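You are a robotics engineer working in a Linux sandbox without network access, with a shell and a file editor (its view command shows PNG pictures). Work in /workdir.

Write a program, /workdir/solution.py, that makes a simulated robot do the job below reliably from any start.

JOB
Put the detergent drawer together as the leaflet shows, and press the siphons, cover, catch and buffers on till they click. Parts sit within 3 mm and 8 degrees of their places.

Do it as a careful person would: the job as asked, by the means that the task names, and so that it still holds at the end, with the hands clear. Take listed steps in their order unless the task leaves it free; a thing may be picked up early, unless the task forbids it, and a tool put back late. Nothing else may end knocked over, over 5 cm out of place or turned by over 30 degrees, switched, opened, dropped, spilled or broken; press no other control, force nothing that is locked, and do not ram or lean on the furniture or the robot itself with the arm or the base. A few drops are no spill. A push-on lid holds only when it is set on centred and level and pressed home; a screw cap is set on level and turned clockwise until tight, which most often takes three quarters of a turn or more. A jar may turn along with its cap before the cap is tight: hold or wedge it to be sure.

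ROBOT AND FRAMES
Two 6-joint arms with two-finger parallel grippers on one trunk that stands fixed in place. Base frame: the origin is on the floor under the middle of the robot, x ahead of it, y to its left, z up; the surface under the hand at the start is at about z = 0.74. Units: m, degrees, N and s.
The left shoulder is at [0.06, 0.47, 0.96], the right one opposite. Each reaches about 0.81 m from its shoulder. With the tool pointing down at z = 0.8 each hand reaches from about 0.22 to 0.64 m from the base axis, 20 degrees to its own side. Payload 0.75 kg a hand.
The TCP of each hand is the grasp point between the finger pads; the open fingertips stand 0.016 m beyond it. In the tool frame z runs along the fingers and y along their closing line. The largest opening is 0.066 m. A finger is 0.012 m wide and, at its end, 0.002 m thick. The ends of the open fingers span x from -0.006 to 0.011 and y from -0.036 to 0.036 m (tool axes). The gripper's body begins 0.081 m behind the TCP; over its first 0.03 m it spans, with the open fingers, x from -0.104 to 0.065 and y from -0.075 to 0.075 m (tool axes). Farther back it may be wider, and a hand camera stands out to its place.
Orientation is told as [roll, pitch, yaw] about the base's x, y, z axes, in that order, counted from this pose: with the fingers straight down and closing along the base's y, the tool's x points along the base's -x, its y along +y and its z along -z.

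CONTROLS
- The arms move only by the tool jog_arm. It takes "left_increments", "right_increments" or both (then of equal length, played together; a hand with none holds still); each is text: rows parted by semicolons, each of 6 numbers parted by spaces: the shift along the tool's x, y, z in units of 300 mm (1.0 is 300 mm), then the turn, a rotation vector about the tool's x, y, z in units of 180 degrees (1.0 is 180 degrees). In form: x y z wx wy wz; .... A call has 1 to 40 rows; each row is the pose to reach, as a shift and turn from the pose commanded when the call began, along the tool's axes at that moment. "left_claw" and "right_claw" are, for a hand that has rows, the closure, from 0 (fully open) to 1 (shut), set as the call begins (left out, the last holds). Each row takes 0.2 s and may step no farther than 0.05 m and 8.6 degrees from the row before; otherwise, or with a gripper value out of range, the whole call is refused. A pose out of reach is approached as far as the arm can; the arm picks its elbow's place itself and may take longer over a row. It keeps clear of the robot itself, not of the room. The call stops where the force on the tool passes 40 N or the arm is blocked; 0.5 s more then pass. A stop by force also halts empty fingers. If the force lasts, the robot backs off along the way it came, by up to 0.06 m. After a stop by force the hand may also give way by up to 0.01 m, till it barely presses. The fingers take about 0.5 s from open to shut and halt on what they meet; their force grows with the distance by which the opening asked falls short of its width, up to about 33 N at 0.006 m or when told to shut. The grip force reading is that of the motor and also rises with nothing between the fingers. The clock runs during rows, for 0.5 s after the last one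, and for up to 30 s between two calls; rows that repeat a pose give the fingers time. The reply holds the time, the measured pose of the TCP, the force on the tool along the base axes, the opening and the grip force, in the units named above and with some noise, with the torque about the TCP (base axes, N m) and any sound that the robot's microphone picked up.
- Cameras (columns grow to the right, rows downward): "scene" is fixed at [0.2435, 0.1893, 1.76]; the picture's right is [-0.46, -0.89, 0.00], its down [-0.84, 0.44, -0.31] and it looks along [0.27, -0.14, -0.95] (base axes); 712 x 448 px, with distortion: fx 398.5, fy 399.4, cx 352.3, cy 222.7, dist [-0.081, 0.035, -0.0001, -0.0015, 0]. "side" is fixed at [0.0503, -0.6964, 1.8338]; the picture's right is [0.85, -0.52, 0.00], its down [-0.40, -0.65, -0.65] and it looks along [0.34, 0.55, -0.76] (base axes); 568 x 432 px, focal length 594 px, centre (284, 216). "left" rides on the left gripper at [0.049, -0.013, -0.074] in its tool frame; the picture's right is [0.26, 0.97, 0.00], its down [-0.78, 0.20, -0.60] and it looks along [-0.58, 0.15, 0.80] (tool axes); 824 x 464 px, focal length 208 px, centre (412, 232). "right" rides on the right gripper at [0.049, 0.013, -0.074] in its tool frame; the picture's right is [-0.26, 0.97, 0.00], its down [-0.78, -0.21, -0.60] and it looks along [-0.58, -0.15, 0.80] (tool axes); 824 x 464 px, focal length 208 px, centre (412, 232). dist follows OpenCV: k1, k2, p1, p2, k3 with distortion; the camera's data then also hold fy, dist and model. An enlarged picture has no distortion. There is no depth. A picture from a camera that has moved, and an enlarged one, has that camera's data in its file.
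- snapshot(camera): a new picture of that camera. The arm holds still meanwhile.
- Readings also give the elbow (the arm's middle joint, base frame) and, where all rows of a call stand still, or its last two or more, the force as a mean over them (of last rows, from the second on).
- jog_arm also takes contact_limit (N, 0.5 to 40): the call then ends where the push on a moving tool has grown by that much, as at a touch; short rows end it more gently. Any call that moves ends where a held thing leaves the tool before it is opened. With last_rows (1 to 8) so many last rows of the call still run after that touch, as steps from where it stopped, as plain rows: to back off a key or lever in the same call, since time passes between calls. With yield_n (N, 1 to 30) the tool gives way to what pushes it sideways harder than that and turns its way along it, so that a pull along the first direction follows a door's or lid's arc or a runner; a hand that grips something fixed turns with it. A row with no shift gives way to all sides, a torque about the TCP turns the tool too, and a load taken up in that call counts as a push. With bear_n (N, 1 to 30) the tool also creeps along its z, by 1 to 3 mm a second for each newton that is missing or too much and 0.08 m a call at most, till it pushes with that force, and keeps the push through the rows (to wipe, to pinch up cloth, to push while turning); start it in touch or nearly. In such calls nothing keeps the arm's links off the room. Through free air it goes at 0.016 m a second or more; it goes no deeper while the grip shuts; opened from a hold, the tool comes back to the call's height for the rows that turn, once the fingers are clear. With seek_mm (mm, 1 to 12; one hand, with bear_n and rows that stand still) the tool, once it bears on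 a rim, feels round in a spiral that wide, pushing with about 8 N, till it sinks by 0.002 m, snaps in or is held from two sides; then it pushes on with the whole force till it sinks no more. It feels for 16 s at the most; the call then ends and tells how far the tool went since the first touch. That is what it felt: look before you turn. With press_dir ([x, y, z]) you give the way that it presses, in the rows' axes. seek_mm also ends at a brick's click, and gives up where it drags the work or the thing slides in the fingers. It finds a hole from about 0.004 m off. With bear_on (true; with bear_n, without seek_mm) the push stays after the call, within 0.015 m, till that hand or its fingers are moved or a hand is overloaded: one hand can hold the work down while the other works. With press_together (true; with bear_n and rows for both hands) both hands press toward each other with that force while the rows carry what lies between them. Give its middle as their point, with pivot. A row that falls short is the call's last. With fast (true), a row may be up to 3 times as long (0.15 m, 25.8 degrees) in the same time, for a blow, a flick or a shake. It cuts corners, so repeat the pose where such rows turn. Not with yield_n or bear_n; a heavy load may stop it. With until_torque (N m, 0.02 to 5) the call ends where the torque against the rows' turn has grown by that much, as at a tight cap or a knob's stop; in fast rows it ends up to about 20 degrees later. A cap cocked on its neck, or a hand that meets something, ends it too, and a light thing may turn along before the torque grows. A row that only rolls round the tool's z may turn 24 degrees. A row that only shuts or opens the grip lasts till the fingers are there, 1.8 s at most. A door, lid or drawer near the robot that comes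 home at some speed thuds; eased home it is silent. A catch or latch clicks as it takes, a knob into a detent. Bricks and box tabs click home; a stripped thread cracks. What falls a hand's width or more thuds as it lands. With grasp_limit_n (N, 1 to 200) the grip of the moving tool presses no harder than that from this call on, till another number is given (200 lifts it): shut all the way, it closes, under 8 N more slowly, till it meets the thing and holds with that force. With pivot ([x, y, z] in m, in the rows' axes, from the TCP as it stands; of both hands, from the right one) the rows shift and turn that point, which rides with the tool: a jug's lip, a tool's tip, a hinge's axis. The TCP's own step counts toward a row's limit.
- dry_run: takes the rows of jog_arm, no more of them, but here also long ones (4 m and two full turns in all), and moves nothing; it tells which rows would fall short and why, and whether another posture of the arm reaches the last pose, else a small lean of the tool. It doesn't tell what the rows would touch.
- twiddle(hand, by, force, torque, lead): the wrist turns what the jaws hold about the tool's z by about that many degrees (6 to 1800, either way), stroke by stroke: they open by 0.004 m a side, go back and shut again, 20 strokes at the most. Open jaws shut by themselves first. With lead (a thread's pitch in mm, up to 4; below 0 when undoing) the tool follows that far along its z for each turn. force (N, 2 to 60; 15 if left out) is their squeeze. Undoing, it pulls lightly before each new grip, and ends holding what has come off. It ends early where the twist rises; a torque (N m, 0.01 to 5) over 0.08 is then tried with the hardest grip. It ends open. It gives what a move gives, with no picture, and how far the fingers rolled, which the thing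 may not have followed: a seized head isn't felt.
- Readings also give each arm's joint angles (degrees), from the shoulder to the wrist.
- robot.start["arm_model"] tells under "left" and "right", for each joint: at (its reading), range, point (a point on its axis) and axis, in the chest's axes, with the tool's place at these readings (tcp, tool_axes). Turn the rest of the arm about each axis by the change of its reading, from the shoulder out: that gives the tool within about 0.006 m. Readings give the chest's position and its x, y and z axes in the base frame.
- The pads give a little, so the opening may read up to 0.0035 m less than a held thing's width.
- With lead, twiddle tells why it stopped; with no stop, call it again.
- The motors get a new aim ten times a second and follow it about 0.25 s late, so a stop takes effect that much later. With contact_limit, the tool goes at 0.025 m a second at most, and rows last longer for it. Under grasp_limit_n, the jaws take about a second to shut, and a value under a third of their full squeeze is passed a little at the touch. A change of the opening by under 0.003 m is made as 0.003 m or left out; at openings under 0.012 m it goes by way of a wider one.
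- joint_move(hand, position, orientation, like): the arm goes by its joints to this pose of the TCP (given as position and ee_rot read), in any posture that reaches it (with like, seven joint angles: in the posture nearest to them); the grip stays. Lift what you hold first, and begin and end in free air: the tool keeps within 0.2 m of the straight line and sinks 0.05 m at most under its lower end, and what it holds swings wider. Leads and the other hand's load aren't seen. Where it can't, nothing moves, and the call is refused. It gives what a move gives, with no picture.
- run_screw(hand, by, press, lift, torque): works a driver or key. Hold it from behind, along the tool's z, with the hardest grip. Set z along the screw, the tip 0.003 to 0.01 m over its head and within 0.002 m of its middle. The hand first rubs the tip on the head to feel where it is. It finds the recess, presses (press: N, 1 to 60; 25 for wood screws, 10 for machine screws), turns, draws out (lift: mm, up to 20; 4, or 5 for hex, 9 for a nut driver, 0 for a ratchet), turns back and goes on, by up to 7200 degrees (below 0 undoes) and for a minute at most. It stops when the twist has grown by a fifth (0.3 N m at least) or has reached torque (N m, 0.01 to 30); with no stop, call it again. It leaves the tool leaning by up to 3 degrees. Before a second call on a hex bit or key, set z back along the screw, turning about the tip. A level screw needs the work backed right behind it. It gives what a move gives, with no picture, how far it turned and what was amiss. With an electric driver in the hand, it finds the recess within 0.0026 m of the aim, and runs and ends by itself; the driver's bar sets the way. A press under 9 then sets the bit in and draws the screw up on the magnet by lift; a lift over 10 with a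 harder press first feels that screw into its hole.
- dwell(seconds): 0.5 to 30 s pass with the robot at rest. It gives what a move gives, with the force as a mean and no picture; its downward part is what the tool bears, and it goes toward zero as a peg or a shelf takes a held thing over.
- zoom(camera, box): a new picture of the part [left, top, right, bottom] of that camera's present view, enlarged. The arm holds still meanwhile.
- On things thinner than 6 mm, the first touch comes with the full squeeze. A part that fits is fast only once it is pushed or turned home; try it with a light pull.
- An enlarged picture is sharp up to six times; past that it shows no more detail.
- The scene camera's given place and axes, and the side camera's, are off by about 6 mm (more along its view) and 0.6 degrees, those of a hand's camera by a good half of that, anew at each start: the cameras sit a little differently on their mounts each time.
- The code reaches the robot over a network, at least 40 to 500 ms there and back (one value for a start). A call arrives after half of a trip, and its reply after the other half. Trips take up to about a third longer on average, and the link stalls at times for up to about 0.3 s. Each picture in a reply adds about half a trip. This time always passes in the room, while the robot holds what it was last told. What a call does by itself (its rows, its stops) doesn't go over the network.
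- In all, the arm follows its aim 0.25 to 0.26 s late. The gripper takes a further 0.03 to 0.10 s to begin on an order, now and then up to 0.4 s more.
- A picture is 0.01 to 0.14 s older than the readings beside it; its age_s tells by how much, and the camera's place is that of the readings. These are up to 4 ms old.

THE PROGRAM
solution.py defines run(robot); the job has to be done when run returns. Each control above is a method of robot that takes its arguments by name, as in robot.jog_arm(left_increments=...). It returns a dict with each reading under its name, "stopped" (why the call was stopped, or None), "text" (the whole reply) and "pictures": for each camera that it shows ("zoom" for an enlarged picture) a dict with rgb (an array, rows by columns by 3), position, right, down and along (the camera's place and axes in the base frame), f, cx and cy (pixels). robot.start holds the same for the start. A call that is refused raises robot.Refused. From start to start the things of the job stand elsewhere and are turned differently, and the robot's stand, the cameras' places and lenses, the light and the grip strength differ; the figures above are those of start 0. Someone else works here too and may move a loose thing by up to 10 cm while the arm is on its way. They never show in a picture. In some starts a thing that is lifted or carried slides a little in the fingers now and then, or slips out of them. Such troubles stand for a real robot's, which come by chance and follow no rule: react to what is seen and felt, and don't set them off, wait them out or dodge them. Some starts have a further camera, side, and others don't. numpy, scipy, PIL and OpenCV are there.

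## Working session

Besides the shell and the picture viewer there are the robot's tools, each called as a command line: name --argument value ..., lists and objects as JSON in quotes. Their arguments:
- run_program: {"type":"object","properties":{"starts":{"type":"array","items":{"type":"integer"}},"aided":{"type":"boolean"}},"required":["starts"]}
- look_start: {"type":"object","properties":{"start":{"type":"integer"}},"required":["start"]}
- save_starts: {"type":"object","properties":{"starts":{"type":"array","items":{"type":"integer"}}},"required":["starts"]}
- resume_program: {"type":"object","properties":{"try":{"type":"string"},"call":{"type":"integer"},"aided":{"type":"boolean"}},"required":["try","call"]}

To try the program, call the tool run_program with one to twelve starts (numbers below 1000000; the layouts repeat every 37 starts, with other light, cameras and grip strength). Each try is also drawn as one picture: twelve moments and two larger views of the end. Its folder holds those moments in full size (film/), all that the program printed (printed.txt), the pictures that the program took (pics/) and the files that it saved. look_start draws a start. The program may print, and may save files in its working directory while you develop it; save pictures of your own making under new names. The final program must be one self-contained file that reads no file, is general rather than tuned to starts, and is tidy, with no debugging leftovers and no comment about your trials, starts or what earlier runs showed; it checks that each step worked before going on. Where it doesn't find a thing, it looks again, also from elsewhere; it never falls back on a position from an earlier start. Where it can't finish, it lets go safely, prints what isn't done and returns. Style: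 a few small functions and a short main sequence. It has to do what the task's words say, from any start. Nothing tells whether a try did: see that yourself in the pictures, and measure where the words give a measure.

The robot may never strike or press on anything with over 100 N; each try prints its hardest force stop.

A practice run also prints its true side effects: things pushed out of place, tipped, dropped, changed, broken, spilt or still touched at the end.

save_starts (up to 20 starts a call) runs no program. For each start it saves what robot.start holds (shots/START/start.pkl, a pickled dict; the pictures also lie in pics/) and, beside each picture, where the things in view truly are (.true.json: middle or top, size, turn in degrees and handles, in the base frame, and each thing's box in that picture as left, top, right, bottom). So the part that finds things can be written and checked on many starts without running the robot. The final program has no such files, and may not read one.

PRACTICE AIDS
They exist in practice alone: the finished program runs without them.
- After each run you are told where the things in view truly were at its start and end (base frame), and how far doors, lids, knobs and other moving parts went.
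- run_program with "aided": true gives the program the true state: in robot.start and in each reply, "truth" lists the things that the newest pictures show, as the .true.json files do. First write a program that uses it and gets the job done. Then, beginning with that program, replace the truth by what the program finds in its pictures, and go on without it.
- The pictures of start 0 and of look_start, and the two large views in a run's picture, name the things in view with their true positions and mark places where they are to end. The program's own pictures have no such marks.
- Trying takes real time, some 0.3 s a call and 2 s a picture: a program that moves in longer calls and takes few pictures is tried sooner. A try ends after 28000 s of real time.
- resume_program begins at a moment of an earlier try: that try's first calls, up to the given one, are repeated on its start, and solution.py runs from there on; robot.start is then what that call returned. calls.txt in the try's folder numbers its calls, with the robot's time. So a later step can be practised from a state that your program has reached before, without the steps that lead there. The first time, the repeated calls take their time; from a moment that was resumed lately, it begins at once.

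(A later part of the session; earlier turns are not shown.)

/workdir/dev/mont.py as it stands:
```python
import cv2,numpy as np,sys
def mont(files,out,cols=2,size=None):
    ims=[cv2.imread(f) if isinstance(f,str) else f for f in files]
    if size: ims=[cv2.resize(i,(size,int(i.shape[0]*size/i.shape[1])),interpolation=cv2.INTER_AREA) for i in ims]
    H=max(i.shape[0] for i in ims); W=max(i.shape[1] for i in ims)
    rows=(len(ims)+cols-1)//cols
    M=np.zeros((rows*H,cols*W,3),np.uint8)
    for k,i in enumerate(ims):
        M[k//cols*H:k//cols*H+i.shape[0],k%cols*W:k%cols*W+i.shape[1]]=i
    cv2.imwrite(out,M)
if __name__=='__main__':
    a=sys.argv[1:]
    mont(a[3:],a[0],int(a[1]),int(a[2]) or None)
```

```bash
cd /workdir; cat src/80_skills.py src/85_handover.py
```

```text
# ---------------------------------------------------------------- taking and leaving things

TIP = np.array([[x, 0, 16] for x in (-2, 8)]) * MM


def lift(arm, **how):
    """Raise the hand, with what it holds, clear of everything."""
    points = np.r_[TIP, apply(arm.grip, arm.held.corners)] if arm.held else TIP
    arm.move(raised(arm.tool, points), exact=False, **how)


def rest(cell):
    """Take the arms out of the way. A loaded hand stays low over the table."""
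    for arm in cell.arms:
        goal = arm.model.joints(pose((0.36, 0.44 * arm.outward, CLEAR + 0.07), DOWN)) if arm.held else arm.rest
        if abs(arm.q - goal).max() > 5 * DEG:
            travel(arm, cell.world, goal)


def take_hold(cell, thing, plan):
    """Close the fingers on the thing, and check its width between them."""
    arm, world, thing.pose = plan.arm, cell.world, plan.start
    stand_by(arm.other, world, thing.pose[:3, 3])
    arm.open_to(opening_for(plan.width, 0.012))
    travel(arm, world, arm.model.joints(raised(thing.pose @ plan.grasp @ plan.twist, TIP)))
    look_at(arm, world, thing.carrier or thing, spread_of((4, 4, 1.5), (0.5, 0.5, 3)))
    goal = thing.pose @ plan.grasp @ plan.twist
    behind = goal @ pose(-0.022 * Z)
    arm.settle(behind if reaches(arm.model.joints(behind), 0.5) else shifted(goal, 0.022 * Z), 2.5 * MM)
    arm.settle(goal, 1.3 * MM)
    if arm.tool[2, 3] > goal[2, 3] + 2.5 * MM:      # the fingertips stand on something
        arm.move(shifted(arm.tool, 0.001 * Z), free=False)
    arm.open_to(0)
    log('  opening', arm.opening * 1e3, 'of', plan.width * 1e3)
    if not 0.4 * plan.width < arm.opening < plan.width + 2 * MM:
        raise Trouble(f'the fingers did not close on the {thing.name}')
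    miss = apply(inv(arm.tool), goal[:3, 3]) * [1, 0, 1]
    arm.held, arm.grasp, arm.grip, arm.width = thing, plan.grasp, pose(miss) @ inv(plan.grasp), plan.width


def pick(cell, part, plan):
    arm, fallen = plan.arm, part.fallen
    take_hold(cell, part, plan)
    part.pose, part.carrier, part.fallen = None, arm, False
    arm.move(shifted(arm.tool, 0.018 * Z), step=0.004, free=False)
    lift(arm)
    if fallen and part.long:
        tell_way_round(cell, arm)


def let_go(arm, world, carrier=None):
    """Open the fingers and lift them straight off."""
    arm.relax()
    world.put(arm.held, arm.tool @ arm.grip)
    arm.held.carrier, arm.held = carrier, None
    arm.open_to(opening_for(arm.width, 0.007))
    lift(arm, step=0.008)


def set_down(arm, world, T):
    """Stand the held part on the table."""
    part = arm.held
    stand_by(arm.other, world, T[:3, 3])
    travel(arm, world, arm.model.joints(raised(T @ inv(arm.grip), apply(arm.grip, part.corners))))
    look_at_grip(arm, world, CARRIED)
    arm.settle(shifted(T, 0.008 * Z) @ inv(arm.grip), 2 * MM)
    arm.move(shifted(T, -0.004 * Z) @ inv(arm.grip), step=0.004, free=False)
    let_go(arm, world)
    part.pose = T


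def free_places(world, part, side, reserved=()):
    """Poses for the part on bare table on this side, those in easiest reach first."""
    relief = Relief(world.others(part) + list(reserved), part.radius + 0.028)
    places = grid((0.33, 0.56), (-0.44, 0.45), 0.02).reshape(-1, 3)
    places = [p for p in places if relief.headroom(np.eye(4), [p]) > -0.001]
    places.sort(key=lambda p: abs(p[0] - 0.42) + 0.5 * abs(p[1] - 0.3 * side))
    yaws = yaw_of(world.drawer.pose @ part.seat) + np.radians([0, 90, 45, -45][:4 if part.turns else 1])
    return [pose(p, about_z(yaw)) for p in places[:12:3] for yaw in yaws]


def put_away(cell):
    """Lay what the hands hold on a free spot of the table. A squat part is tipped, so that it may come to stand."""
    for arm in filter(lambda arm: arm.held, cell.arms):
        part, relief = arm.held, Relief(cell.world.others(), 5 * MM)
        spots = free_places(cell.world, part, arm.outward)
        points = np.r_[TIP, apply(arm.grip, part.corners)]
        tools = (pose(T[:3, 3], about_y(-lean * DEG) @ DOWN) for lean in range(48 * part.squat, -1, -6) for T in spots)
        tools = (shifted(T, (TABLE + 0.004 - apply(T, points)[:, 2].min()) * Z) for T in tools)
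        tool = next((T for T in tools if strain(arm, relief, T, hand_points(arm.opening), 0.08) < np.inf), None)
        if tool is None:
            raise Trouble(f'there is no room to lay the {part.name} down')
        travel(arm, cell.world, arm.model.joints(raised(tool, points)))
        arm.move(shifted(tool, -0.002 * Z), step=0.006, free=False)
        arm.open_to(opening_for(arm.width, 0.003))
        let_go(arm, cell.world)
        part.lose()


def clear_way(cell, goal):
    """Set aside the parts that stand where the drawer is to slide."""
    world, drawer = cell.world, cell.world.drawer
    bulk = [box((-150, 150), (-90, 90), (0, 50), WHITE)]
    lane = [(bulk, shifted(goal, (drawer.pose - goal)[:3, 3] * share)) for share in (0, 0.5, 1)]
    relief = Relief(lane, 8 * MM)
    for part in world.parts:
        if part.pose is not None and part.carrier is None and relief.headroom(part.pose, part.corners) < -0.01:
            places = free_places(world, part, np.sign(part.pose[1, 3] - goal[1, 3]), lane)
            plan = next(filter(None, (plan_move(cell.arms, world, part, part.pose, T) for T in places)), None)
            if plan is None:
                raise Trouble(f'there is no room to set the {part.name} aside')
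            pick(cell, part, plan)
            set_down(plan.arm, world, plan.end)


def arrived(drawer, goal):
    miss = gap(drawer.pose, goal)
    return np.linalg.norm(miss[:2]) < 0.02 and abs(miss[5]) < 12 * DEG


def slide_drawer(cell, goal):
    """Unless the drawer is at the goal, take it by its near wall and slide it there."""
    world, drawer = cell.world, cell.world.drawer
    if arrived(drawer, goal):
        return
    put_away(cell)
    clear_way(cell, goal)
    plan = plan_move(cell.arms, world, drawer, drawer.pose, goal)
    if plan is None:
        raise Trouble('the drawer cannot be reached')
    take_hold(cell, drawer, plan)
    arm, end = plan.arm, shifted(goal @ plan.grasp, 0.003 * Z)
    arm.move(pose([*arm.tool[:2, 3], end[2, 3]], arm.tool[:3, :3]), free=False)
    arm.move(end, step=0.008, free=False)
    arm.move(shifted(arm.tool, -0.005 * Z), free=False)
    let_go(arm, world)
    rest(cell)
    find_drawer(cell)
    if not arrived(drawer, goal):
        raise Trouble('the drawer did not come along')


# ---------------------------------------------------------------- seating the parts

SHIFTS = np.array([(0, 0), (0, 0), (0, 0), (1.3, 0), (-1.3, 0), (0, 1.3), (0, -1.3), (2.5, 0), (-2.5, 0)]) * MM


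def heights(arm, world, seat):
    """How high the corners of the held part's underside are above its seat in the drawer."""
    corners = arm.held.corners
    return apply(inv(world.drawer.pose @ seat) @ arm.tool @ arm.grip, corners[corners[:, 2] == 0])[:, 2]


def enter(arm, world, seat):
    """Bring the held part over its seat in the drawer, and tap it down till it is in its guides."""
    drawer, part = world.drawer, arm.held

    def tool_at(height, shift=(0, 0, 0)):
        return shifted(drawer.pose @ shifted(seat, height * Z) @ inv(arm.grip), shift)

    stand_by(arm.other, world, drawer.pose[:3, 3])
    travel(arm, world, arm.model.joints(raised(tool_at(0), apply(arm.grip, part.corners))))
    look_at(arm, world, drawer, spread_of((4, 4, 2), (0.7, 0.7, 1.5)), arm.view())
    look_at_grip(arm, world, CARRIED)
    for ahead, across in SHIFTS:
        arm.move(tool_at(part.entry + 0.011), free=False)
        look_at_work(arm, world, HOVERING)
        forward = unit((arm.tool @ arm.mount)[:3, 2] * [1, 1, 0])
        shift = ahead * forward + across * np.cross(Z, forward)
        arm.settle(tool_at(part.entry + 0.005, shift), 1.5 * MM, arm.grip[:3, 3], tries=2)
        arm.move(tool_at(part.entry - 0.007, shift), step=0.007, free=False)
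        log('  tap', part.name, gap(inv(drawer.pose @ seat) @ arm.tool @ arm.grip, pose(part.entry * Z)) * [1e3, 1e3, 1e3, 57, 57, 57])
        if heights(arm, world, seat).mean() < part.entry - 0.003:
            look_at_work(arm, world, HOVERING)
            h = heights(arm, world, seat) - part.entry; log('  ends', h.min() * 1e3, h.max() * 1e3)
            aside = np.linalg.norm(gap(arm.tool @ arm.grip, drawer.pose @ seat)[:2])
            if heights(arm, world, seat).max() < part.entry - 0.0025 and aside < 0.008:
                return
    raise Trouble(f'the {part.name} does not go into its guides')


def lower(arm, world, seat, height):
    """Lower the part in its guides, in steps and kept level, to this height over its seat or till it sticks."""
    start = heights(arm, world, seat).mean()
    for level in np.linspace(start, height, int(abs(start - height) / 0.013) + 2)[1:]:
        place = apply(inv(world.drawer.pose @ seat) @ arm.tool, arm.grip[:3, 3])
        arm.move(world.drawer.pose @ seat @ pose([*place[:2], level]) @ inv(arm.grip), step=0.006, free=False)
        if arm.held.long:
            look_at_work(arm, world, GUIDED)
        h = heights(arm, world, seat); log('  lowered', level * 1e3, h.min() * 1e3, h.max() * 1e3, place * 1e3)
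        if heights(arm, world, seat).max() > max(level, 0) + 0.007:
            return


def push_home(arm, world, point):
    """Push ever harder with this point of the tool, till a click is heard or the tool slides off."""
    T0 = arm.tool
    last = apply(arm.tool, point)
    for force in range(6, 43, 4):
        now = apply(arm.tool, point)
        if arm.clicks or np.linalg.norm((now - last) * [1, 1, 0.25]) > 4 * MM:
            break
        last = now
        arm.push(point, -force * world.drawer.pose[:3, 2])
        log('  push', force, arm.clicks, arm.reply[arm.side + '_force'], gap(arm.tool, T0) * [1e3, 1e3, 1e3, 57, 57, 57])
    arm.relax()


def press(cell, part):
    """Press on the part's top with the shut fingertips, till it clicks."""
    world = cell.world
    above = world.drawer.pose @ shifted(part.seat, part.early * Z)
    plan = plan_move(cell.arms, world, part, above, above)
    if plan is None:
        raise Trouble(f'the {part.name} cannot be reached')
    arm, plan.arm.clicks = plan.arm, 0
    stand_by(arm.other, world, part.pose[:3, 3])
    travel(arm, world, arm.model.joints(raised(plan.start @ plan.grasp, TIP)))
    arm.open_to(0)
    look_at(arm, world, world.drawer, spread_of((3, 3, 2), (0.6, 0.6, 1)), arm.view())
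    tip = TIP[apply(arm.tool, TIP)[:, 2].argmin()] if arm.tool[2, 2] > -0.98 else TIP.mean(0)
    touch = shifted(arm.tool, apply(part.pose, part.top) - apply(arm.tool, tip))
    arm.settle(shifted(touch, 0.012 * Z), 1.5 * MM, tip)
    try:
        arm.move(shifted(touch, -0.002 * Z), step=0.005, free=False)
        push_home(arm, world, tip)
    finally:
        part.done = arm.clicks > 0
    log('  pressed', gap(arm.tool, touch)[:3] * 1e3)
    lift(arm)
    if not part.done:
        part.lose()
        raise Trouble(f'the {part.name} does not click')
    part.pose = world.drawer.pose @ part.seat


def install(arm, world, seat):
    """Put the held part into the drawer at this seat. One that sticks deep in its guides slides home when let go."""
    part, drawer, arm.clicks = arm.held, world.drawer, 0
    try:
        enter(arm, world, seat)
        lower(arm, world, seat, part.early or -0.002)
        if part.clicks and not part.early:
            push_home(arm, world, arm.grip[:3, 3])
        elif not part.early:
            arm.push(arm.grip[:3, 3], -4 * drawer.pose[:3, 2])
        if not arm.clicks:
            look_at_work(arm, world, GUIDED)
            h = heights(arm, world, seat); log('  final', part.name, h.min() * 1e3, h.max() * 1e3); log('  rel', gap(inv(drawer.pose @ seat) @ arm.tool @ arm.grip, np.eye(4)) * [1e3, 1e3, 1e3, 57, 57, 57])
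            if heights(arm, world, seat).max() > max(part.entry - 0.012, 0.004):
                raise Trouble(f'the {part.name} does not go down')
    except Trouble:
        if not arm.clicks:
            raise
    part.done = part.clicks and arm.clicks > 0
    try:
        let_go(arm, world, drawer)
    finally:
        part.pose = drawer.pose @ seat
    if not part.done:
        inspect(arm, world, part, seat)


def destinations(cell, part, side):
    """Where the part may go next, and whether that is in the drawer: its seat, or places on the way there."""
    world = cell.world
    seat = world.drawer.pose @ part.seat
    yield seat, True
    slots = [(world.drawer.pose @ twin.seat, True) for twin in world.parts
             if twin is not part and twin.grips == part.grips and twin.base and twin.carrier is not world.drawer]
    for T, inside in slots if part.base else [(T, False) for T in free_places(world, part, side)]:
        if plan_move(cell.arms, world, part, T, seat, part.early):
            yield T, inside


def fetch(cell, part):
    """Pick the part up with the grasp that gets it farthest."""
    for T, inside in destinations(cell, part, np.sign(part.pose[1, 3])):
        plan = plan_move(cell.arms, cell.world, part, part.pose, T, part.early * inside)
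        if plan:
            log('PLAN', part.name.replace(' ', '_'), plan.arm.side, 'cost %.1f' % plan.cost, 'lean %.0f' % np.degrees(np.arcsin(plan.grasp[2, 0])), plan.grasp[:3, 3] * 1e3, plan.width, inside)
            return pick(cell, part, plan)
    plan = plan_pinch(cell, part)
    if plan is None:
        raise Trouble(f'the {part.name} cannot be reached')
    log('PLAN', part.name.replace(' ', '_'), plan.arm.side, 'cost %.1f' % plan.cost, 'pinch P', plan.grasp[:3, 2], plan.grasp[:3, 3] * 1e3, plan.width)
    return pick(cell, part, plan)


def deliver(cell, arm):
    """Put the held part where its grip gets it farthest: into the drawer, on the table or into the other hand."""
    world, part = cell.world, arm.held
    for T, inside in destinations(cell, part, arm.outward):
        end = plan_end(arm, world, part, T, part.early * inside)
        if end is not None:
            return install(arm, world, inv(world.drawer.pose) @ end) if inside else set_down(arm, world, end)
    if part.squat:
        return put_away(cell)
    look_at_grip(arm, world, CARRIED)
    plan = plan_handover(arm, part, inv(arm.grip), arm.width, {a: seating_grasps(a, world, part) for a in cell.arms})
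    if plan is None:
        raise Trouble(f'there is no place for the {part.name}')
    log('HAND', arm.side, plan[1][:3, 2], plan[1][:3, 3] * 1e3, plan[2], plan[0][:3, 3])
    return hand_over(arm, world, *plan)


def assemble(cell, part):
    """Get the part into its place, by way of another place if need be, and press it home if it is one that clicks."""
    world = cell.world
    for _ in range(12):
        if part.done:
            return
        if part.carrier in cell.arms:
            deliver(cell, part.carrier)
        elif part.pose is None:
            find(cell, part)
        else:
            sideways, height = misplacement(part, part.pose, world.drawer.pose @ part.seat)
            if sideways > 3.5 * MM or height > (part.entry - 3 * MM if part.clicks else 3 * MM):
                fetch(cell, part)
                continue
            part.carrier = world.drawer
            if part.clicks:
                press(cell, part)
            else:
                part.done = True
    raise Trouble(f'the {part.name} cannot be brought to its place')

# ---------------------------------------------------------------- turning a part over, from hand to hand

@functools.lru_cache
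def pinches(part):
    """Poses of the tool across the part's body from all sides, each with the width between the fingers and a cost."""
    body = part.solids[0]
    low, high = body.corners.min(0), body.corners.max(0)
    found = []
    for axis in np.nonzero(high - low < [0.061, 0.061, 0.061 * (not part.squat)])[0]:
        width, sizes = (high - low)[axis], np.where(np.arange(3) == axis, 0, high - low)
        stations = [centre + np.linspace(-1, 1, min(int(size / 0.012) | 1, 7)) * (size / 2 - 0.004) * (size > 0.024)
                    for centre, size in zip(body.centre, sizes)]
        if not part.turns:
            stations[2] = np.linspace(0.005, high[2] - 0.005, 5)
        overhang, closed = min(0.006, np.sort(sizes)[1] / 2 + 0.0015), hand_points(width + 0.002)[::3]
        for point, angle, flip in itertools.product(itertools.product(*stations), np.radians(range(0, 360, 15)), SIDES):
            across = flip * np.eye(3)[axis]
            along = rot(angle * across) @ np.roll(across, 1)
            turn = np.c_[np.cross(across, along), across, along]
            grasp = pose(point + overhang * along - turn @ TIP.mean(0), turn)
            shallow = body.distance(np.array([point]) - 0.016 * along)[0] > 0
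            if shallow and clearance(apply(grasp, closed), [(part.solids, np.eye(4))]) > 0:
                found.append((grasp, width, 3 + np.linalg.norm(point - body.centre) / 0.03))
    return found


def takeovers(grasp, width, choices):
    """Those of the choices that keep clear of a hand at this grasp, while the one comes and the other goes."""
    holder = [(fingers(opening) + knuckles(opening) + PALM, grasp @ pose(-back * Z))
              for opening, back in ((width, 0), (opening_for(width, 0.007), 0), (opening_for(width, 0.007), 0.02))]
    for choice in choices:
        points = np.concatenate([hand_points(opening)[k::4] - back * Z for k, (opening, back) in enumerate(
            ((choice[1], 0), (opening_for(choice[1], 0.01), 0), (opening_for(choice[1], 0.01), 0.02)))])
        room = clearance(apply(choice[0], points), holder)
        if room > 0.0015:
            yield (*choice[:2], choice[2] + 0.01 / room)


def meeting(arm, grasp, other_grasp):
    """A pose of a part in the air that both arms reach easily at their grasps, or None."""
    best, least = None, np.inf
    hands, between = ((arm, grasp), (arm.other, other_grasp)), (grasp + other_grasp)[:3, 3] / 2
    for turn in Rotation.random(3000, RANDOM).as_matrix():
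        T = pose(RANDOM.uniform((0.36, -0.15, 0.88), (0.56, 0.15, 0.96)), turn) @ pose(-between)
        ways = [(T @ g)[:3, 2] * [1, -a.outward, -1] for a, g in hands]
        if np.min(ways) > -0.25 and min(apply(T @ g, BODY)[:, 2].min() for _, g in hands) > CLEAR + 0.02:
            joints = np.array([a.model.joints(T @ g @ pose(-back * Z), 1) for back in (0, 0.08) for a, g in hands])
            cost = sum(map(awkwardness, joints)) + 20 * T[2, 3]
            if cost < least and reaches(joints, -1) and abs(joints[:, 0]).max() < 80 * DEG:
                best, least = T, cost
    return best


def seating_grasps(arm, world, part):
    """The grasps with which the arm can put the part into its seat."""
    seat = world.drawer.pose @ part.seat
    relief = relief_with(world, part, shifted(seat, part.early * Z))
    choices, turns = [], alike(part, np.eye(4))[::1 if part.turns else 6]
    for grasp, width, cost in grasps(part):
        leaving, _ = easiest(arm, relief, alike(part, seat), grasp, opening_for(width, 0.007), part.early)
        choices += [(T @ grasp, width, cost + leaving) for T in turns if leaving < np.inf]
    return sorted(choices, key=lambda choice: choice[2])


def plan_handover(arm, part, grasp, width, seating, passes=2):
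    """The pose of the part and the other hand's grasp and width for a handover that leads to the seat, or None.

    seating holds each arm's seating grasps; within so many passes the part has to come to one of them.
    """
    direct = sorted(takeovers(grasp, width, seating[arm.other]), key=lambda choice: choice[2])[:8]
    back = (choice for choice in takeovers(grasp, width, RANDOM.permutation(np.array(pinches(part), object))[:200])
            if plan_handover(arm.other, part, *choice[:2], seating, 1))
    for other_grasp, other_width, _ in itertools.chain(direct, back if passes > 1 else ()):
        T = meeting(arm, grasp, other_grasp)
        if T is not None:
            return T, other_grasp, other_width
    return None


def reach_for(taker, world, grasp, width):
    """Bring the open fingers, by sight, to this grasp on the part that the other hand holds out."""
    giver = taker.other
    part, T = giver.held, giver.tool @ giver.grip
    shape = part.solids + [Solid(apply(inv(giver.grip), s.corners) / MM, BLACK, False) for s in fingers(giver.opening)]
    taker.open_to(WIDEST)
    travel(taker, world, taker.model.joints(T @ grasp @ pose(-0.08 * Z)))
    for back, shift in ((0.04, 5), (0.015, 2)):
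        exact, rough = taker.hand()
        fit = Fit([taker.view(around(part, T, 0.025))], shape, T, spread_of([shift] * 3, [0.7] * 3),
                  world.others() + exact, rough + giver.hand()[1], spacing=4)
        if fit.score < 0.3:
            raise Trouble(f'the {taker.side} hand does not see the {part.name}')
        T = fit.pose
        if back < 0.02:
            taker.open_to(opening_for(width, 0.01))
        taker.settle(T @ grasp @ pose(-back * Z), 2 * MM)
    taker.settle(T @ grasp, 1.2 * MM)


def hand_over(arm, world, T, grasp, width):
    """Hold the part out at T; the other hand takes it with this grasp, and the first one lets go."""
    taker, part = arm.other, arm.held
    travel(taker, world, taker.rest)
    travel(arm, world, arm.model.joints(T @ inv(arm.grip)))
    look_at_grip(arm, world, CARRIED)
    reach_for(taker, world, grasp, width)
    taker.open_to(0)
    log('  opening', taker.opening * 1e3, 'of', width * 1e3)
    if not 0.4 * width < taker.opening < width + 2 * MM:
        raise Trouble(f'the fingers did not close on the {part.name}')
    taker.held, taker.grasp, taker.grip, taker.width = part, grasp, inv(grasp), width
    arm.held, part.carrier = None, taker
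    arm.open_to(opening_for(arm.width, 0.007))
    arm.move(arm.tool @ pose(-0.08 * Z), step=0.008, free=False, exact=False)
    travel(arm, world, arm.rest)


def pinch_plans(arm, part, relief, askew):
    """The ways in which the arm can pinch the part as it lies, with the tool rolled so many degrees askew to it."""
    twist = pose(TIP.mean(0), about_z(askew * DEG)) @ pose(-TIP.mean(0))
    starts = [part.pose] if part.turns else alike(part, part.pose)
    for (grasp, width, cost), T in itertools.product(pinches(part), starts):
        lean = np.arccos(-(T @ grasp)[2, 2]) / DEG
        if lean < (35 if part.squat else 50):
            taking, _ = easiest(arm, relief, [T], grasp @ twist, opening_for(width, 0.012), 0.006)
            tipping = part.squat * np.arccos((about_y(-48 * DEG) @ DOWN @ grasp[2, :3])[2]) / DEG
            if taking < np.inf:
                yield Plan(cost + lean / 10 + tipping / 7 + taking, arm, grasp, width, T, None, twist)


def plan_pinch(cell, part):
    """The easiest way to take the part by its body, however it lies, so that it can be brought upright; or None.

    In a tight spot the fingers may come askew; they turn the part as they shut.
    """
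    relief = Relief(cell.world.others(part), 0)
    seating = {arm: seating_grasps(arm, cell.world, part) for arm in cell.arms}
    for askew in (0, 10, -10, 20, -20, 30, -30):
        plans = [plan for arm in cell.arms for plan in pinch_plans(arm, part, relief, askew)]
        plans.sort(key=lambda plan: plan.cost)
        for passes, plan in itertools.product((1, 2), plans[:12]):
            if part.squat or plan_handover(plan.arm, part, plan.grasp, plan.width, seating, passes):
                return plan
    return None
```

```bash
cd /workdir; for p in "far divider" "near divider" sieve front; do echo "$p"; grep -h "inspect $p" runs/04[4-9]_start*/log.txt | sed -E 's/.* s([0-9.]+) n.*/\1/' | sort -n | tr '\n' ' '; echo; done; grep -h "inspect" runs/051_start*/log.txt; ls runs/051_start157 | head -30; tail -32 runs/051_start157/log.txt | cut -c1-200
```

```text
far divider
0.54 0.57 0.59 0.61 0.61 0.63 0.68 0.69 0.71 0.71 0.71 0.72 0.72 0.72 0.72 0.73 0.73 0.73 0.74 0.74 0.74 0.75 0.75 0.75 0.75 0.75 0.75 0.75 0.75 0.77 0.77 0.77 0.78 0.78 0.78 0.78 0.79 0.80 0.80 0.82 0.83 0.83 
near divider
0.53 0.55 0.57 0.57 0.57 0.58 0.60 0.60 0.61 0.61 0.61 0.62 0.62 0.62 0.62 0.62 0.63 0.63 0.63 0.64 0.64 0.64 0.65 0.65 0.65 0.65 0.66 0.66 0.66 0.68 0.69 0.70 0.71 
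sieve
0.59 0.59 0.61 0.64 0.65 0.65 0.66 0.66 0.66 0.67 0.67 0.68 0.68 0.68 0.69 0.69 0.70 0.70 0.70 0.71 0.71 0.71 0.71 0.71 0.71 0.72 0.72 0.72 0.72 0.72 0.73 0.74 0.75 
front
0.65 0.65 0.67 0.69 0.69 0.69 0.70 0.71 0.73 0.73 0.73 0.74 0.74 0.75 0.75 0.75 0.75 0.76 0.76 0.77 0.77 0.78 0.78 0.78 0.78 0.79 0.79 0.80 0.81 0.81 0.82 0.83 0.84 
 732   inspect far divider s0.57 n112 [0.4  0.54]
 712   inspect far divider s0.62 n119 [0.84 0.13]
1167   inspect near divider s0.65 n146 [0.34 0.38]
 711   inspect far divider s0.59 n117 [0.5  0.25]
1168   inspect near divider s0.48 n113 [0.62 0.17]
calls.txt
cp_drop_far_divider.pkl
cp_drop_near_divider.pkl
drop_far_divider.jpg
drop_near_divider.jpg
dump1.pkl
dump2.pkl
end_far_divider.jpg
end_near_divider.jpg
f001_0.jpg
f002_0.jpg
f003_0.jpg
f004_0.jpg
f005_0.jpg
f006_0.jpg
f007_0.jpg
f008_0.jpg
f009_0.jpg
f010_0.jpg
f011_0.jpg
f012_0.jpg
f013_0.jpg
f014_0.jpg
f015_0.jpg
f016_0.jpg
f017_0.jpg
f018_0.jpg
f019_0.jpg
f020_0.jpg
f021_0.jpg
1134   fit 407 look_at drawer s0.77 n270 [-0.4 -0.1 -0.1] [-0.  -0.   0.1] 0.2s
1134   fit 408 look_at drawer s0.77 n270 [-0. -0. -0.] [-0. -0.  0.] 0.1s
1137   fit 409 locate  s0.76 n530 [-0.3  0.8 -1.2] [ 0.4  0.4 -0.2] 0.4s
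1137   fit 410 locate  s0.76 n531 [-0.  0.  0.] [ 0.  0. -0.] 0.3s
1138   fit 411 fit_part near divider s0.40 n89 [ 0.2 -0.3 -0.2] [-0.1 -0.1 -0.3] 0.2s
1138   lowered 10.446237394461797 9.354887065935136 9.540685711051726 [ 0.84 -0.19 23.26]
1141    move r 2 q [ 56.  60.  43.   8.  65. -37.] err [0.1 0.2 0.2] dq [-0.01  0.16 -0.36  0.05  0.29 -0.09] F [0.7, 1.1, 5.6]
1142   fit 412 look_at drawer s0.78 n262 [-0.1 -0.1 -0.2] [0.  0.1 0. ] 0.1s
1142   fit 413 look_at drawer s0.78 n262 [0. 0. 0.] [0. 0. 0.] 0.1s
1145   fit 414 locate  s0.76 n539 [ 0.3  0.7 -0.4] [ 0.3  0.2 -0.1] 0.5s
1145   fit 415 locate  s0.77 n543 [-0.  0. -0.] [ 0.  0. -0.] 0.3s
1146   fit 416 fit_part near divider s0.47 n95 [-0.  -0.4  1.2] [ 0.3 -1.1 -0.2] 0.2s
1146   lowered -2.0 -0.86526235235219 -0.0699760674121771 [ 1.17 -0.03  9.45]
1151   fit 417 look_at drawer s0.78 n262 [ 0.2 -0.1 -0.1] [-0. -0. -0.] 0.1s
1152   fit 418 look_at drawer s0.78 n262 [ 0. -0. -0.] [-0. -0. -0.] 0.1s
1155   fit 419 locate  s0.76 n539 [ 0.2  0.8 -0.4] [ 0.3  0.2 -0.1] 0.4s
1155   fit 420 locate  s0.77 n536 [-0.  0.  0.] [ 0.  0. -0.] 0.3s
1155   fit 421 fit_part near divider s0.41 n68 [ 0.3 -0.2 -1. ] [ 0.2 -0.2 -0.1] 0.1s
1155   final near divider -2.5231815591512925 -0.8081735508778684
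1155   rel [ 1.22  0.64 -1.67  0.26  0.43  0.22]
1163    move r 5 q [ 56.  57.  40.   8.  70. -37.] err [-0.6 -0.5 -1.4] dq [ 0.01 -0.12  0.5   0.07 -0.31 -0.13] 
1164   fit 422 look_at drawer s0.79 n285 [-0.  -0.1  0.5] [ 0. -0.  0.] 0.4s
1164   fit 423 look_at drawer s0.79 n284 [-0.  0. -0.] [-0. -0.  0.] 0.2s
1167   fit 424 locate  s0.76 n594 [ 0.1  0.9 -0.9] [ 0.3  0.3 -0.1] 0.6s
1167   fit 425 locate  s0.76 n598 [-0.  0.  0.] [ 0.  0. -0.] 0.3s
1167   fit 426 fit_part near divider s0.48 n113 [ 0.   0.2 -0. ] [-0.  -0.7 -0. ] 0.1s
1168   fit 427 fit_part near divider s0.48 n112 [ 0.   1.5 -0.1] [ 0.1 -0.7  0. ] 0.2s
1168   inspect near divider s0.48 n113 [0.62 0.17]
1168 RESULT near divider True
1173    move r 4 q [ 56.  56.  37.   7.  75. -36.] err [-0.   0.6 -0.7] dq [-0.01  0.2  -0.24  0.13  0.03 -0.1 ] F [0.5, 1.0, -6.8]
1176    move l 16 q [ 24. -31. 121.  -0.  90.  24.] err [-0.5  0.2  1.1] dq [ 0.1  -0.23 -0.06  0.01  0.06  0.2 ] 
1181    move r 29 q [-24. -31. 121.   0.  90. -24.] err [ 0.1 -0.4  0.4] dq [ 0.05 -0.07 -0.03 -0.14 -0.07  0.15] 
```

View /workdir/runs/051_start157/end_near_divider.jpg

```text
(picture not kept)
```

```bash
cd /workdir; ls runs/051_start157 | grep -vE '^f[0-9]{3}_' ; ls runs/051_start157/f42*; cat dev/h6.py
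```

```text
calls.txt
cp_drop_far_divider.pkl
cp_drop_near_divider.pkl
drop_far_divider.jpg
drop_near_divider.jpg
dump1.pkl
dump2.pkl
end_far_divider.jpg
end_near_divider.jpg
film
film.png
fits.pkl
log.txt
over1.pkl
over2.pkl
pics
printed.txt
solution.py
runs/051_start157/f420_0.jpg
runs/051_start157/f421_0.jpg
runs/051_start157/f421_1.jpg
runs/051_start157/f422_0.jpg
runs/051_start157/f423_0.jpg
runs/051_start157/f424_0.jpg
runs/051_start157/f425_0.jpg
runs/051_start157/f426_0.jpg
runs/051_start157/f426_1.jpg
runs/051_start157/f427_0.jpg
runs/051_start157/f427_1.jpg
def drop(cell, part, rng):
    """Test only: let the part fall on its way to the drawer."""
    world = cell.world
    fetch(cell, part); arm = part.carrier; k = rng.choice([0.2, 0.4, 0.6, 0.7, 0.8, 0.9, 1, 1, 2])
    end = next(e for T, inside in destinations(cell, part, arm.outward) for e in [plan_end(arm, world, part, T, part.early * inside)] if e is not None)
    goal = arm.model.joints(raised(end @ inv(arm.grip), apply(arm.grip, part.corners)))
    stand_by(arm.other, world, end[:3, 3])
    travel(arm, world, arm.q + min(k, 1) * (goal - arm.q))
    if k == 2: arm.move(shifted(end, (part.entry + 0.011) * Z) @ inv(arm.grip))
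    arm.open_to(arm.width + 0.012); arm.open_to(0)
    log('DROP', part.name, k); return k
def shot(cell, name):
    cv2.imwrite(name.replace(' ', '_') + '.jpg', cell.scene.view([(x, y, TABLE) for x in (0.3, 0.65) for y in (-0.25, 0.35)]).rgb[:, :, ::-1].astype(np.uint8))
def run(real):
    cell = Cell(Proxy(real)); world = cell.world; rng = np.random.default_rng(int(real.start['left_position'][0] * 1e4)); out = []
    try:
        attempt(cell, look_round)
        for arm in cell.arms: attempt(cell, calibrate, arm)
        for part in world.parts[:2]:
            attempt(cell, slide_drawer, shifted(cell.home, -DRAWN * cell.home[:3, 1]))
            attempt(cell, drop, part, rng, tries=2)
            recover(cell); checkpoint('drop ' + part.name, cell, home=cell.home); shot(cell, 'drop ' + part.name)
            ok = attempt(cell, put_on, part, tries=3)
            log('RESULT', part.name, ok); out.append(part.name + ('+' if ok else ' FAILED'))
            attempt(cell, withdraw, tries=2); shot(cell, 'end ' + part.name)
            if not ok: break
    except Exception as t:
        print('FAILED', repr(t)); log(traceback.format_exc())
    print('real %.0f' % (time.time() - _T0), out)
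_print = print
def print(*a, **k):
    if not str(a[0]).startswith('Trouble'): _print(*a, **k)
```

```bash
cd /workdir; python3 -c "
import cv2
a=cv2.imread('runs/051_start157/end_near_divider.jpg')[50:260,210:490]
a=cv2.resize(a,None,fx=3,fy=3,interpolation=cv2.INTER_CUBIC)
b=cv2.imread('runs/051_start157/f426_0.jpg'); c=cv2.imread('runs/051_start157/f426_1.jpg')
import numpy as np
w=840
b=cv2.resize(b,(w,int(b.shape[0]*w/b.shape[1]))); c=cv2.resize(c,(w,int(c.shape[0]*w/c.shape[1])))
cv2.imwrite('v/m.jpg',np.vstack([a,b,c]))"; grep -A14 -i "truly" runs/051_start157/printed.txt | head -40; tail -5 runs/051_start157/printed.txt
```

```text
real 1182 ['far divider+', 'near divider+']
```

View /workdir/v/m.jpg

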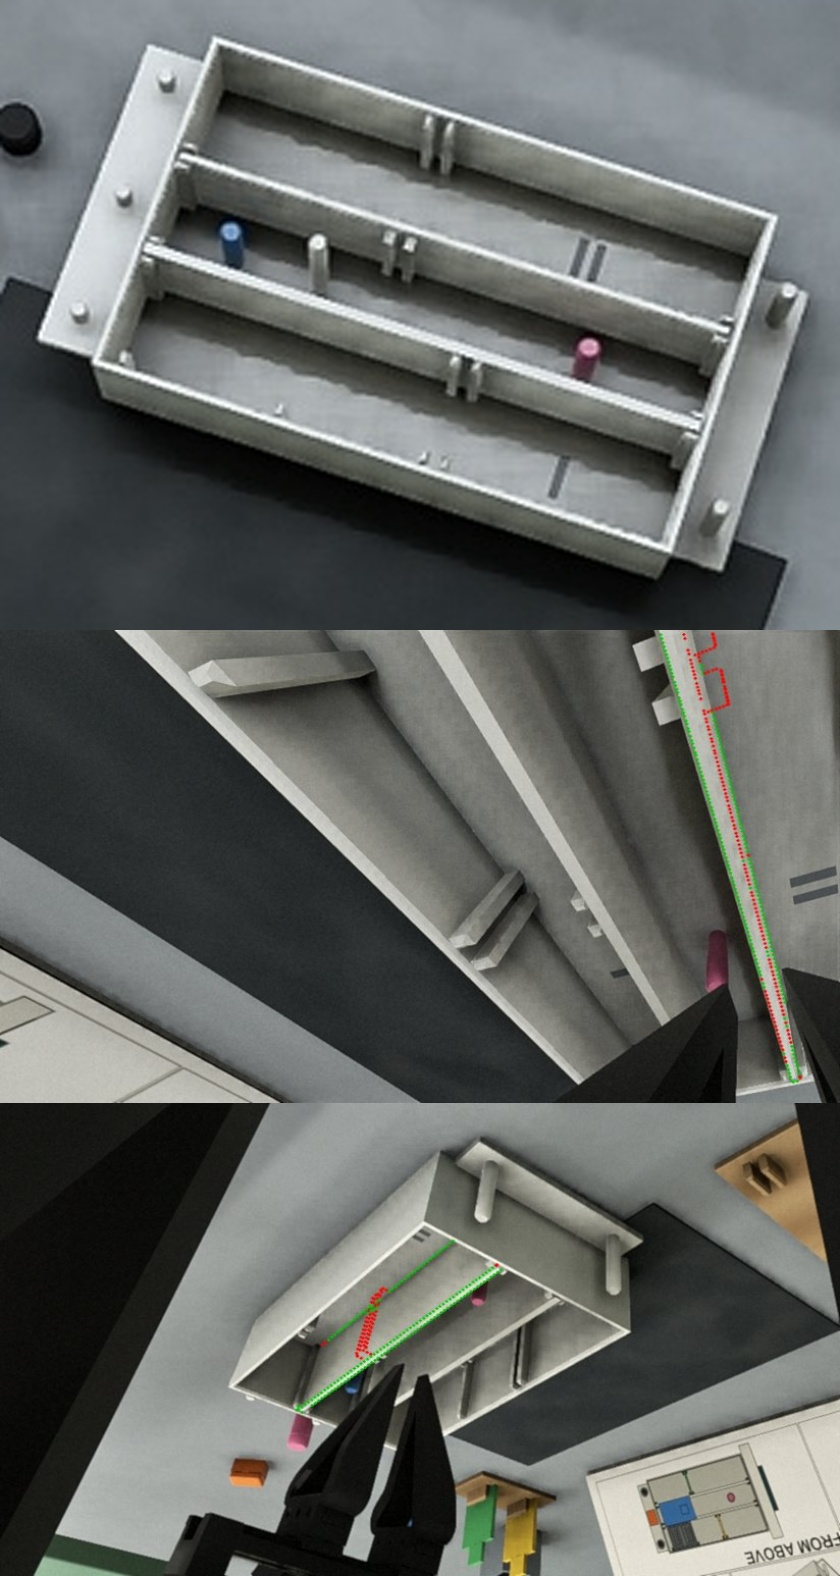

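```bash
cd /workdir; awk '$1>=950 && $1<=990' runs/051_start157/log.txt | cut -c1-150; cat dev/hooks.py | head -80
```

```text
 950   opening 44.8 of 46.0
 954    move l 5 q [-42.  48.  60.  -7.  75.  17.] err [-0.2  0.  -2.2] dq [ 0.    0.25 -0.04 -0.05 -0.07  0.15] F [1.3, -2.6, -6.4]
 956    move l 3 q [-42.  46.  58.  -7.  79.  17.] err [-0.6  0.3 -1.7] dq [ 0.01 -0.05  0.44 -0.09 -0.37 -0.07] 
 959   fit 364 locate  s0.74 n693 [ 0.  -0.8 -0.6] [-0.4 -0.  -0. ] 0.6s
 960   fit 365 locate  s0.74 n695 [-0. -0.  0.] [-0.  0.  0.] 0.2s
 960   fit 366 fit_part near divider s0.60 n203 [ 0.9 -1.7 -1.6] [ 1.1 -1.2  0.1] 0.1s
 960   fit 367 fit_part near divider s0.59 n197 [-1.2  1.8 -1.6] [ 1.2 -1.2  0.1] 0.1s
 968    move r 16 q [-24. -31. 121.   0.  90. -24.] err [0.1 0.3 0.4] dq [ 0.28 -0.06 -0.04 -0.18  0.02 -0.12] 
 975    move l 21 q [ -4.  21. 116. -85.  79.  46.] err [ 0.5  0.3 -1. ] dq [ 0.01  0.12 -0.21  0.33 -0.12 -0.01] 
 976   fit 368 tell_way_round near divider s0.88 n239 [-2.1  3.   2.9] [-8.8 -0.6  0.2] 0.1s
 976   fit 369 tell_way_round near divider s0.07 n1 [-0.4  0.5  0.2] [ 0.1  0.1 -0. ] 0.0s
 976   fit 370 tell_way_round near divider s0.28 n3 [0.  1.8 0.3] [-0.4  0.  -0.2] 0.0s
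 976   fit 371 tell_way_round near divider s0.51 n5 [-0.3  0.3  0.1] [ 0.2 -0.   0. ] 0.0s
 976   fit 372 tell_way_round near divider s0.77 n38 [ 0.3 -2.  -0.4] [ 0.   0.  -0.2] 0.0s
 976   way round [-5.61 -1.34  1.19 18.66]
 986    move l 34 q [  -4.   21.  116.  -86.   79. -134.] err [ 0.6  0.1 -0. ] dq [-0.02 -0.07 -0.05  0.06 -0.22  0.33] 
 987   fit 373 tell_way_round near divider s0.75 n201 [-1.5 -3.9 -0.7] [-4.9 -0.4  0.1] 0.1s
 987   fit 374 tell_way_round near divider s0.00 n0 [-0.1  0.   0. ] [-0. -0. -0.] 0.0s
 987   fit 375 tell_way_round near divider s0.65 n17 [-1.1  1.6  0.6] [ 0.2 -0.   0.2] 0.0s
 987   fit 376 tell_way_round near divider s0.40 n6 [ 0.7  0.3 -0.2] [-0.  -0.1  0. ] 0.0s
 987   fit 377 tell_way_round near divider s0.06 n0 [0.  1.  0.1] [-0.1  0.  -0.1] 0.0s
 987   way round [-9.96  5.38  1.13 14.78]
 988   fit 378 fit_part near divider s0.36 n55 [-1.7 -1.3 -0.6] [ 0.   0.1 -0.1] 0.1s
 989   fit 379 fit_part near divider s0.36 n55 [-1.6 -1.3 -0.6] [ 0.1  0.1 -0. ] 0.1s
 989 HAND left [-0.21  0.   -0.98] [-40.78   0.    46.34] 0.004 [0.34 0.05 0.88]

# ======== DEV HOOKS
import time, pickle, sys, traceback
np.set_printoptions(precision=2, suppress=True, linewidth=200)
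_N = [0]; LOG = open('log.txt', 'w'); _T0 = time.time(); _R = [None]
def log(*a): print('%4.0f' % (time.time() - _T0), *a, file=LOG, flush=True)
def overlay(view, solids, T, others, veil):
    im = np.ascontiguousarray(view.rgb.astype(np.uint8)[:, :, ::-1])
    e = Edges(view, solids, T, list(others), list(veil), 4, 4)
    if e.count:
        for p, tt in zip(e.pixels, e.matches(T, 1.0)[1]):
            cv2.circle(im, (int(p[0] * 16), int(p[1] * 16)), 14, (0, 200, 0) if tt > 0.3 else (0, 0, 255), -1, cv2.LINE_AA, 4)
    return im
_init = Fit.__init__
def _fit(self, views, solids, guess, spread, others=(), veil=(), **kw):
    t = time.time(); _init(self, views, solids, guess, spread, others, veil, **kw); _N[0] += 1
    f = sys._getframe(1)
    while f.f_code.co_name.startswith(('<', '_')): f = f.f_back
    th = f.f_locals.get('thing') or f.f_locals.get('part'); g = gap(self.pose, guess)
    log('  fit', _N[0], f.f_code.co_name, th.name if th else '', 's%.2f n%d' % (self.score, self.count), (g[:3] * 1e3).round(1), (g[3:] / DEG).round(1), '%.1fs' % (time.time() - t))
    for k, v in enumerate(views): cv2.imwrite('f%03d_%d.jpg' % (_N[0], k), overlay(v, solids, self.pose, others, veil), [1, 85])
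    g = f
    while g.f_code.co_name in ('fit_part', 'locate', 'measure', 'look_at'): g = g.f_back
    if f.f_code.co_name != 'measure' or self.score > 0.3:
        pickle.dump(dict(n=_N[0], where=f.f_code.co_name, caller=g.f_code.co_name, name=th.name if th else '', views=[_view(v) for v in views], solids=_solids(solids), guess=guess, spread=spread,
            others=[(_solids(a), T) for a, T in others], veil=[(_solids(a), T) for a, T in veil], kw=kw, pose=self.pose, score=self.score), _FITS); _FITS.flush()
_FITS = open('fits.pkl', 'wb'); _V = [0]; _S = {}
def _view(v):
    if not hasattr(v, 'number'):
        _V[0] += 1; v.number = _V[0]; pickle.dump(('view', v.number, cv2.imencode('.jpg', v.rgb.astype(np.uint8), [1, 97, cv2.IMWRITE_JPEG_SAMPLING_FACTOR, 0x111111])[1]), _FITS)
    return v.number, v.f, v.centre, v.pose
def _solids(L):
    out = []
    for a in L:
        key = a.corners.tobytes() + a.colour.tobytes()
        if key not in _S: _S[key] = len(_S); pickle.dump(('solid', _S[key], a.corners, a.colour, a.sharp), _FITS)
        out.append(_S[key])
    return out
Fit.__init__ = _fit
_follow = Arm.follow
def _fol(self, path, free=True):
    _follow(self, path, free); g = gap(self.tool, self.model.tool(path[-1]))
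    log('   move', self.side[0], len(path), 'q', np.degrees(path[-1]).round(), 'err', (g[:3] * 1e3).round(1), 'dq', np.degrees(self.q - path[-1]), '' if free else 'F %s' % self.reply[self.side + '_force'])
Arm.follow = _fol
_learn = learn
def learn(arm, sightings):
    t = time.time(); n = _learn(arm, sightings); S = [s for s in sightings if s is not None]
    r = np.array([gap(seen @ inv(arm.mount), arm.model.tool(q)) for q, seen, w in S]).reshape(-1, 6)
    log('  learn', n, len(S), 'mm', np.linalg.norm(r[:, :3], axis=1) * 1e3, 'deg', np.linalg.norm(r[:, 3:], axis=1) / DEG, 'off', arm.model.offsets / DEG, '%.1fs' % (time.time() - t))
    return n
class Proxy:
    """Counts calls; keeps the first start for resumed runs."""
    def __init__(self, robot, start=None): self.robot = robot; self.start = start or robot.start; self.Refused = robot.Refused; self.n = 0
    def __getattr__(self, k):
        if k.startswith('__'): raise AttributeError(k)
        def call(**kw):
            self.n += 1; r = getattr(self.robot, k)(**kw)
            if r.get('stopped'): log('STOPPED', r['stopped'])
            extra = [l for l in r['text'].split('\n') if l and 'joints allow' not in l and not l.startswith(('left_', 'right_', 'time_s', 'chest', 'stops so far'))]
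            if extra and k == 'jog_arm': log('TEXT', extra)
            return r
        return call
def checkpoint(name, cell, **extra):
    nm = lambda c: getattr(c, 'name', None)
    st = dict(n=cell.robot.n, start=cell.robot.start, things={t.name: (t.pose, getattr(t, 'done', None), nm(t.carrier)) for t in cell.world.things}, eye=cell.scene.eye, extra=extra,
              arms=[{k: v for k, v in a.__dict__.items() if k not in ('robot', 'model', 'held', 'other')} | {'errors': a.model.errors} for a in cell.arms])
    pickle.dump(st, open('cp_%s.pkl' % name.replace(' ', '_'), 'wb')); log('CHECKPOINT', name, 'call', cell.robot.n)
def restore(path, real):
    st = pickle.load(open(path, 'rb')); robot = Proxy(real, st['start']); robot.n = st['n']; cell = Cell(robot); cell.scene.eye = st['eye']
    by = {t.name: t for t in cell.world.things}
    for t in cell.world.things: t.pose, t.done, c = st['things'][t.name]; t.carrier = by.get(c)
    for a, d in zip(cell.arms, st['arms']): e = d.pop('errors'); a.__dict__.update(d); a.model = Kinematics(a.shoulder, e)
    return cell, st['extra']
_D = [0]
def dump(cell, part, evidence, places):
    _D[0] += 1
    pickle.dump(dict(part=part.name, things={t.name: t.pose for t in cell.world.things}, places=places,
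        views=[(e.view.rgb.astype(np.uint8), e.view.f, e.view.centre, e.view.pose, e.tools) for e in evidence]), open('dump%d.pkl' % _D[0], 'wb'))
_ev = Evidence.__init__
def _evi(self, view, cell, part):
```

```bash
cd /workdir; python3 dev/mont.py v/m.jpg 2 1400 runs/051_start157/f368_0.jpg runs/051_start157/f372_0.jpg runs/051_start157/f373_0.jpg runs/051_start157/f375_0.jpg runs/051_start157/f376_0.jpg runs/051_start157/f379_0.jpg
```

```text
(no output)
```

View /workdir/v/m.jpg

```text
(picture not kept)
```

```bash
cd /workdir; for s in 150 151 153 155 156; do echo "== $s"; grep -E "DROP|RESULT|TROUBLE|STOPPED|PLAN|poses|HAND|way round|inspect" runs/051_start$s/log.txt | cut -c1-170 | tail -32; done
```

```text
== 150
 242 PLAN far_divider left cost 1.7 lean 0 [ 2.5  0.  46. ] 0.004 True
 280 DROP far divider 0.9
 434   poses 17 [(1.85, -0.3), (1.83, 0.3), (1.59, 0.6), (1.55, -0.6), (1.51, -0.6)]
 438 PLAN far_divider left cost 5.4 pinch P [ 0.26 -0.97  0.  ] [-0.34 12.85 23.  ] 0.046
 504 TROUBLE the far divider has slipped out ['  File "solution.py", line 1246, in look_at_grip']
 650   poses 17 [(1.45, -0.1), (1.43, -0.1), (1.23, 0.0), (1.19, -0.1), (1.1, -0.1)]
 652 PLAN far_divider left cost 6.2 pinch P [ 0.26 -0.97  0.  ] [-72.    12.85  23.  ] 0.046
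 710 TROUBLE the fingers did not close on the far divider ['  File "solution.py", line 1515, in take_hold']
 901   poses 17 [(1.28, 0.0), (1.22, -0.1), (0.98, -0.0), (0.82, -0.1), (0.74, 0.0)]
 903 PLAN far_divider left cost 5.9 pinch P [-0.26 -0.97  0.  ] [72.   12.85 23.  ] 0.046
 953 TROUBLE the fingers did not close on the far divider ['  File "solution.py", line 1515, in take_hold']
 953 RESULT far divider False
== 151
 182 PLAN far_divider left cost 1.7 lean 0 [ 2.5  0.  46. ] 0.004 True
 217 DROP far divider 1.0
 332   poses 1 [(0.68, 1.0)]
 332 RESULT far divider True
 364 PLAN near_divider left cost 0.2 lean 0 [ 2.5  0.  46. ] 0.004 True
 408 DROP near divider 1.0
 510   poses 1 []
 649   poses 0 []
 731   poses 0 []
 731 TROUBLE the near divider is not to be seen ['  File "solution.py", line 1458, in find']
 819   poses 1 []
 931   poses 0 []
 931 TROUBLE the near divider is not to be seen ['  File "solution.py", line 1458, in find']
1006   poses 1 []
1103   poses 0 []
1183   poses 0 []
1183 TROUBLE the near divider is not to be seen ['  File "solution.py", line 1458, in find']
1183 RESULT near divider False
== 153
 200 PLAN far_divider left cost 1.9 lean 0 [ 2.5  0.  46. ] 0.004 True
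 242 DROP far divider 0.7
 408   poses 16 [(4.12, -0.1), (4.11, -0.0), (4.08, -0.1), (4.07, 0.1), (4.04, 0.1)]
 417 PLAN far_divider left cost 6.9 pinch P [ 0.26 -0.97  0.  ] [-36.17  12.85  23.  ] 0.046
 507   way round [-4.88 -2.84  8.18 -2.78]
 522   way round [-9.7  -3.92 14.84 -5.33]
 527 HAND left [ 0.14  0.   -0.99] [-18.64   0.    46.27] 0.004 [0.54 0.13 0.86]
 732   inspect far divider s0.57 n112 [0.4  0.54]
 732 RESULT far divider True
 762 PLAN near_divider left cost 0.1 lean 0 [ 2.5  0.  46. ] 0.004 True
 811 DROP near divider 2.0
 918   poses 1 [(0.82, 1.0)]
 918 RESULT near divider True
== 155
 208 PLAN far_divider left cost 11.1 lean -32 [-17.88  -0.    46.11] 0.004 True
 256 DROP far divider 0.9
 425   poses 17 [(0.98, 0.4), (0.76, -0.7), (0.75, 0.6), (0.63, 0.7), (0.59, -0.6)]
 429 PLAN far_divider right cost 5.8 pinch P [-0.26 -0.97  0.  ] [ 6.13 11.3  23.  ] 0.046
 482 STOPPED stopped in row 1 (right hand): the force on the tool passed its limit at 40 N (the readings are from after the stop); the commanded pose is now the measured 
 482 TROUBLE the right arm stopped: stopped in row 1 (right hand): the force on the tool passed its limit at 40 N (the readings are from after the stop); the commanded po
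 625   poses 16 [(0.98, -0.6), (0.81, 0.5), (0.74, 0.6), (0.73, -0.6), (0.72, -0.6)]
 630 PLAN far_divider right cost 7.1 pinch P [-0.26  0.97  0.  ] [  6.13 -11.3   23.  ] 0.046
 689 TROUBLE the fingers did not close on the far divider ['  File "solution.py", line 1515, in take_hold']
 894   poses 16 [(0.95, -0.0), (0.76, 0.2), (0.7, -0.2), (0.68, -0.2), (0.68, 0.5)]
 901 PLAN far_divider left cost 8.0 pinch P [-0.26 -0.97  0.  ] [107.84  12.85  23.  ] 0.046
 951 TROUBLE the fingers did not close on the far divider ['  File "solution.py", line 1515, in take_hold']
 951 RESULT far divider False
== 156
 191 PLAN far_divider left cost 1.9 lean 0 [ 2.5  0.  46. ] 0.004 True
 229 DROP far divider 0.8
 385   poses 17 [(2.42, 0.2), (2.42, 0.1), (2.35, -0.2), (2.25, -0.1), (2.03, -0.4)]
 399 PLAN far_divider left cost 5.5 pinch P [-0.26 -0.97  0.  ] [-35.5   12.85  23.  ] 0.046
 488   way round [ 4.82  1.19  2.19 -5.29]
 502   way round [ 4.79 11.41 -1.08 -6.88]
 507 HAND left [ 0.41  0.   -0.91] [-60.97   0.    46.33] 0.004 [0.47 0.14 0.85]
 712   inspect far divider s0.62 n119 [0.84 0.13]
 712 RESULT far divider True
 738 PLAN near_divider left cost 0.2 lean 0 [ 2.5  0.  46. ] 0.004 True
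 779 DROP near divider 0.9
 909   poses 17 [(1.9, -0.0), (1.87, 0.0), (1.86, -0.0), (1.86, 0.1), (1.86, 0.0)]
 913 PLAN near_divider left cost 3.5 pinch P [ 0. -1.  0.] [ 3.  12.5 23. ] 0.046
 984   way round [ 9.77 -9.88 -5.53 -3.75]
 999   way round [ 15.48 -11.53 -11.42   2.31]
1002 HAND left [-0.21  0.   -0.98] [-40.78   0.    46.34] 0.004 [0.43 0.14 0.89]
1167   inspect near divider s0.65 n146 [0.34 0.38]
1167 RESULT near divider True
```

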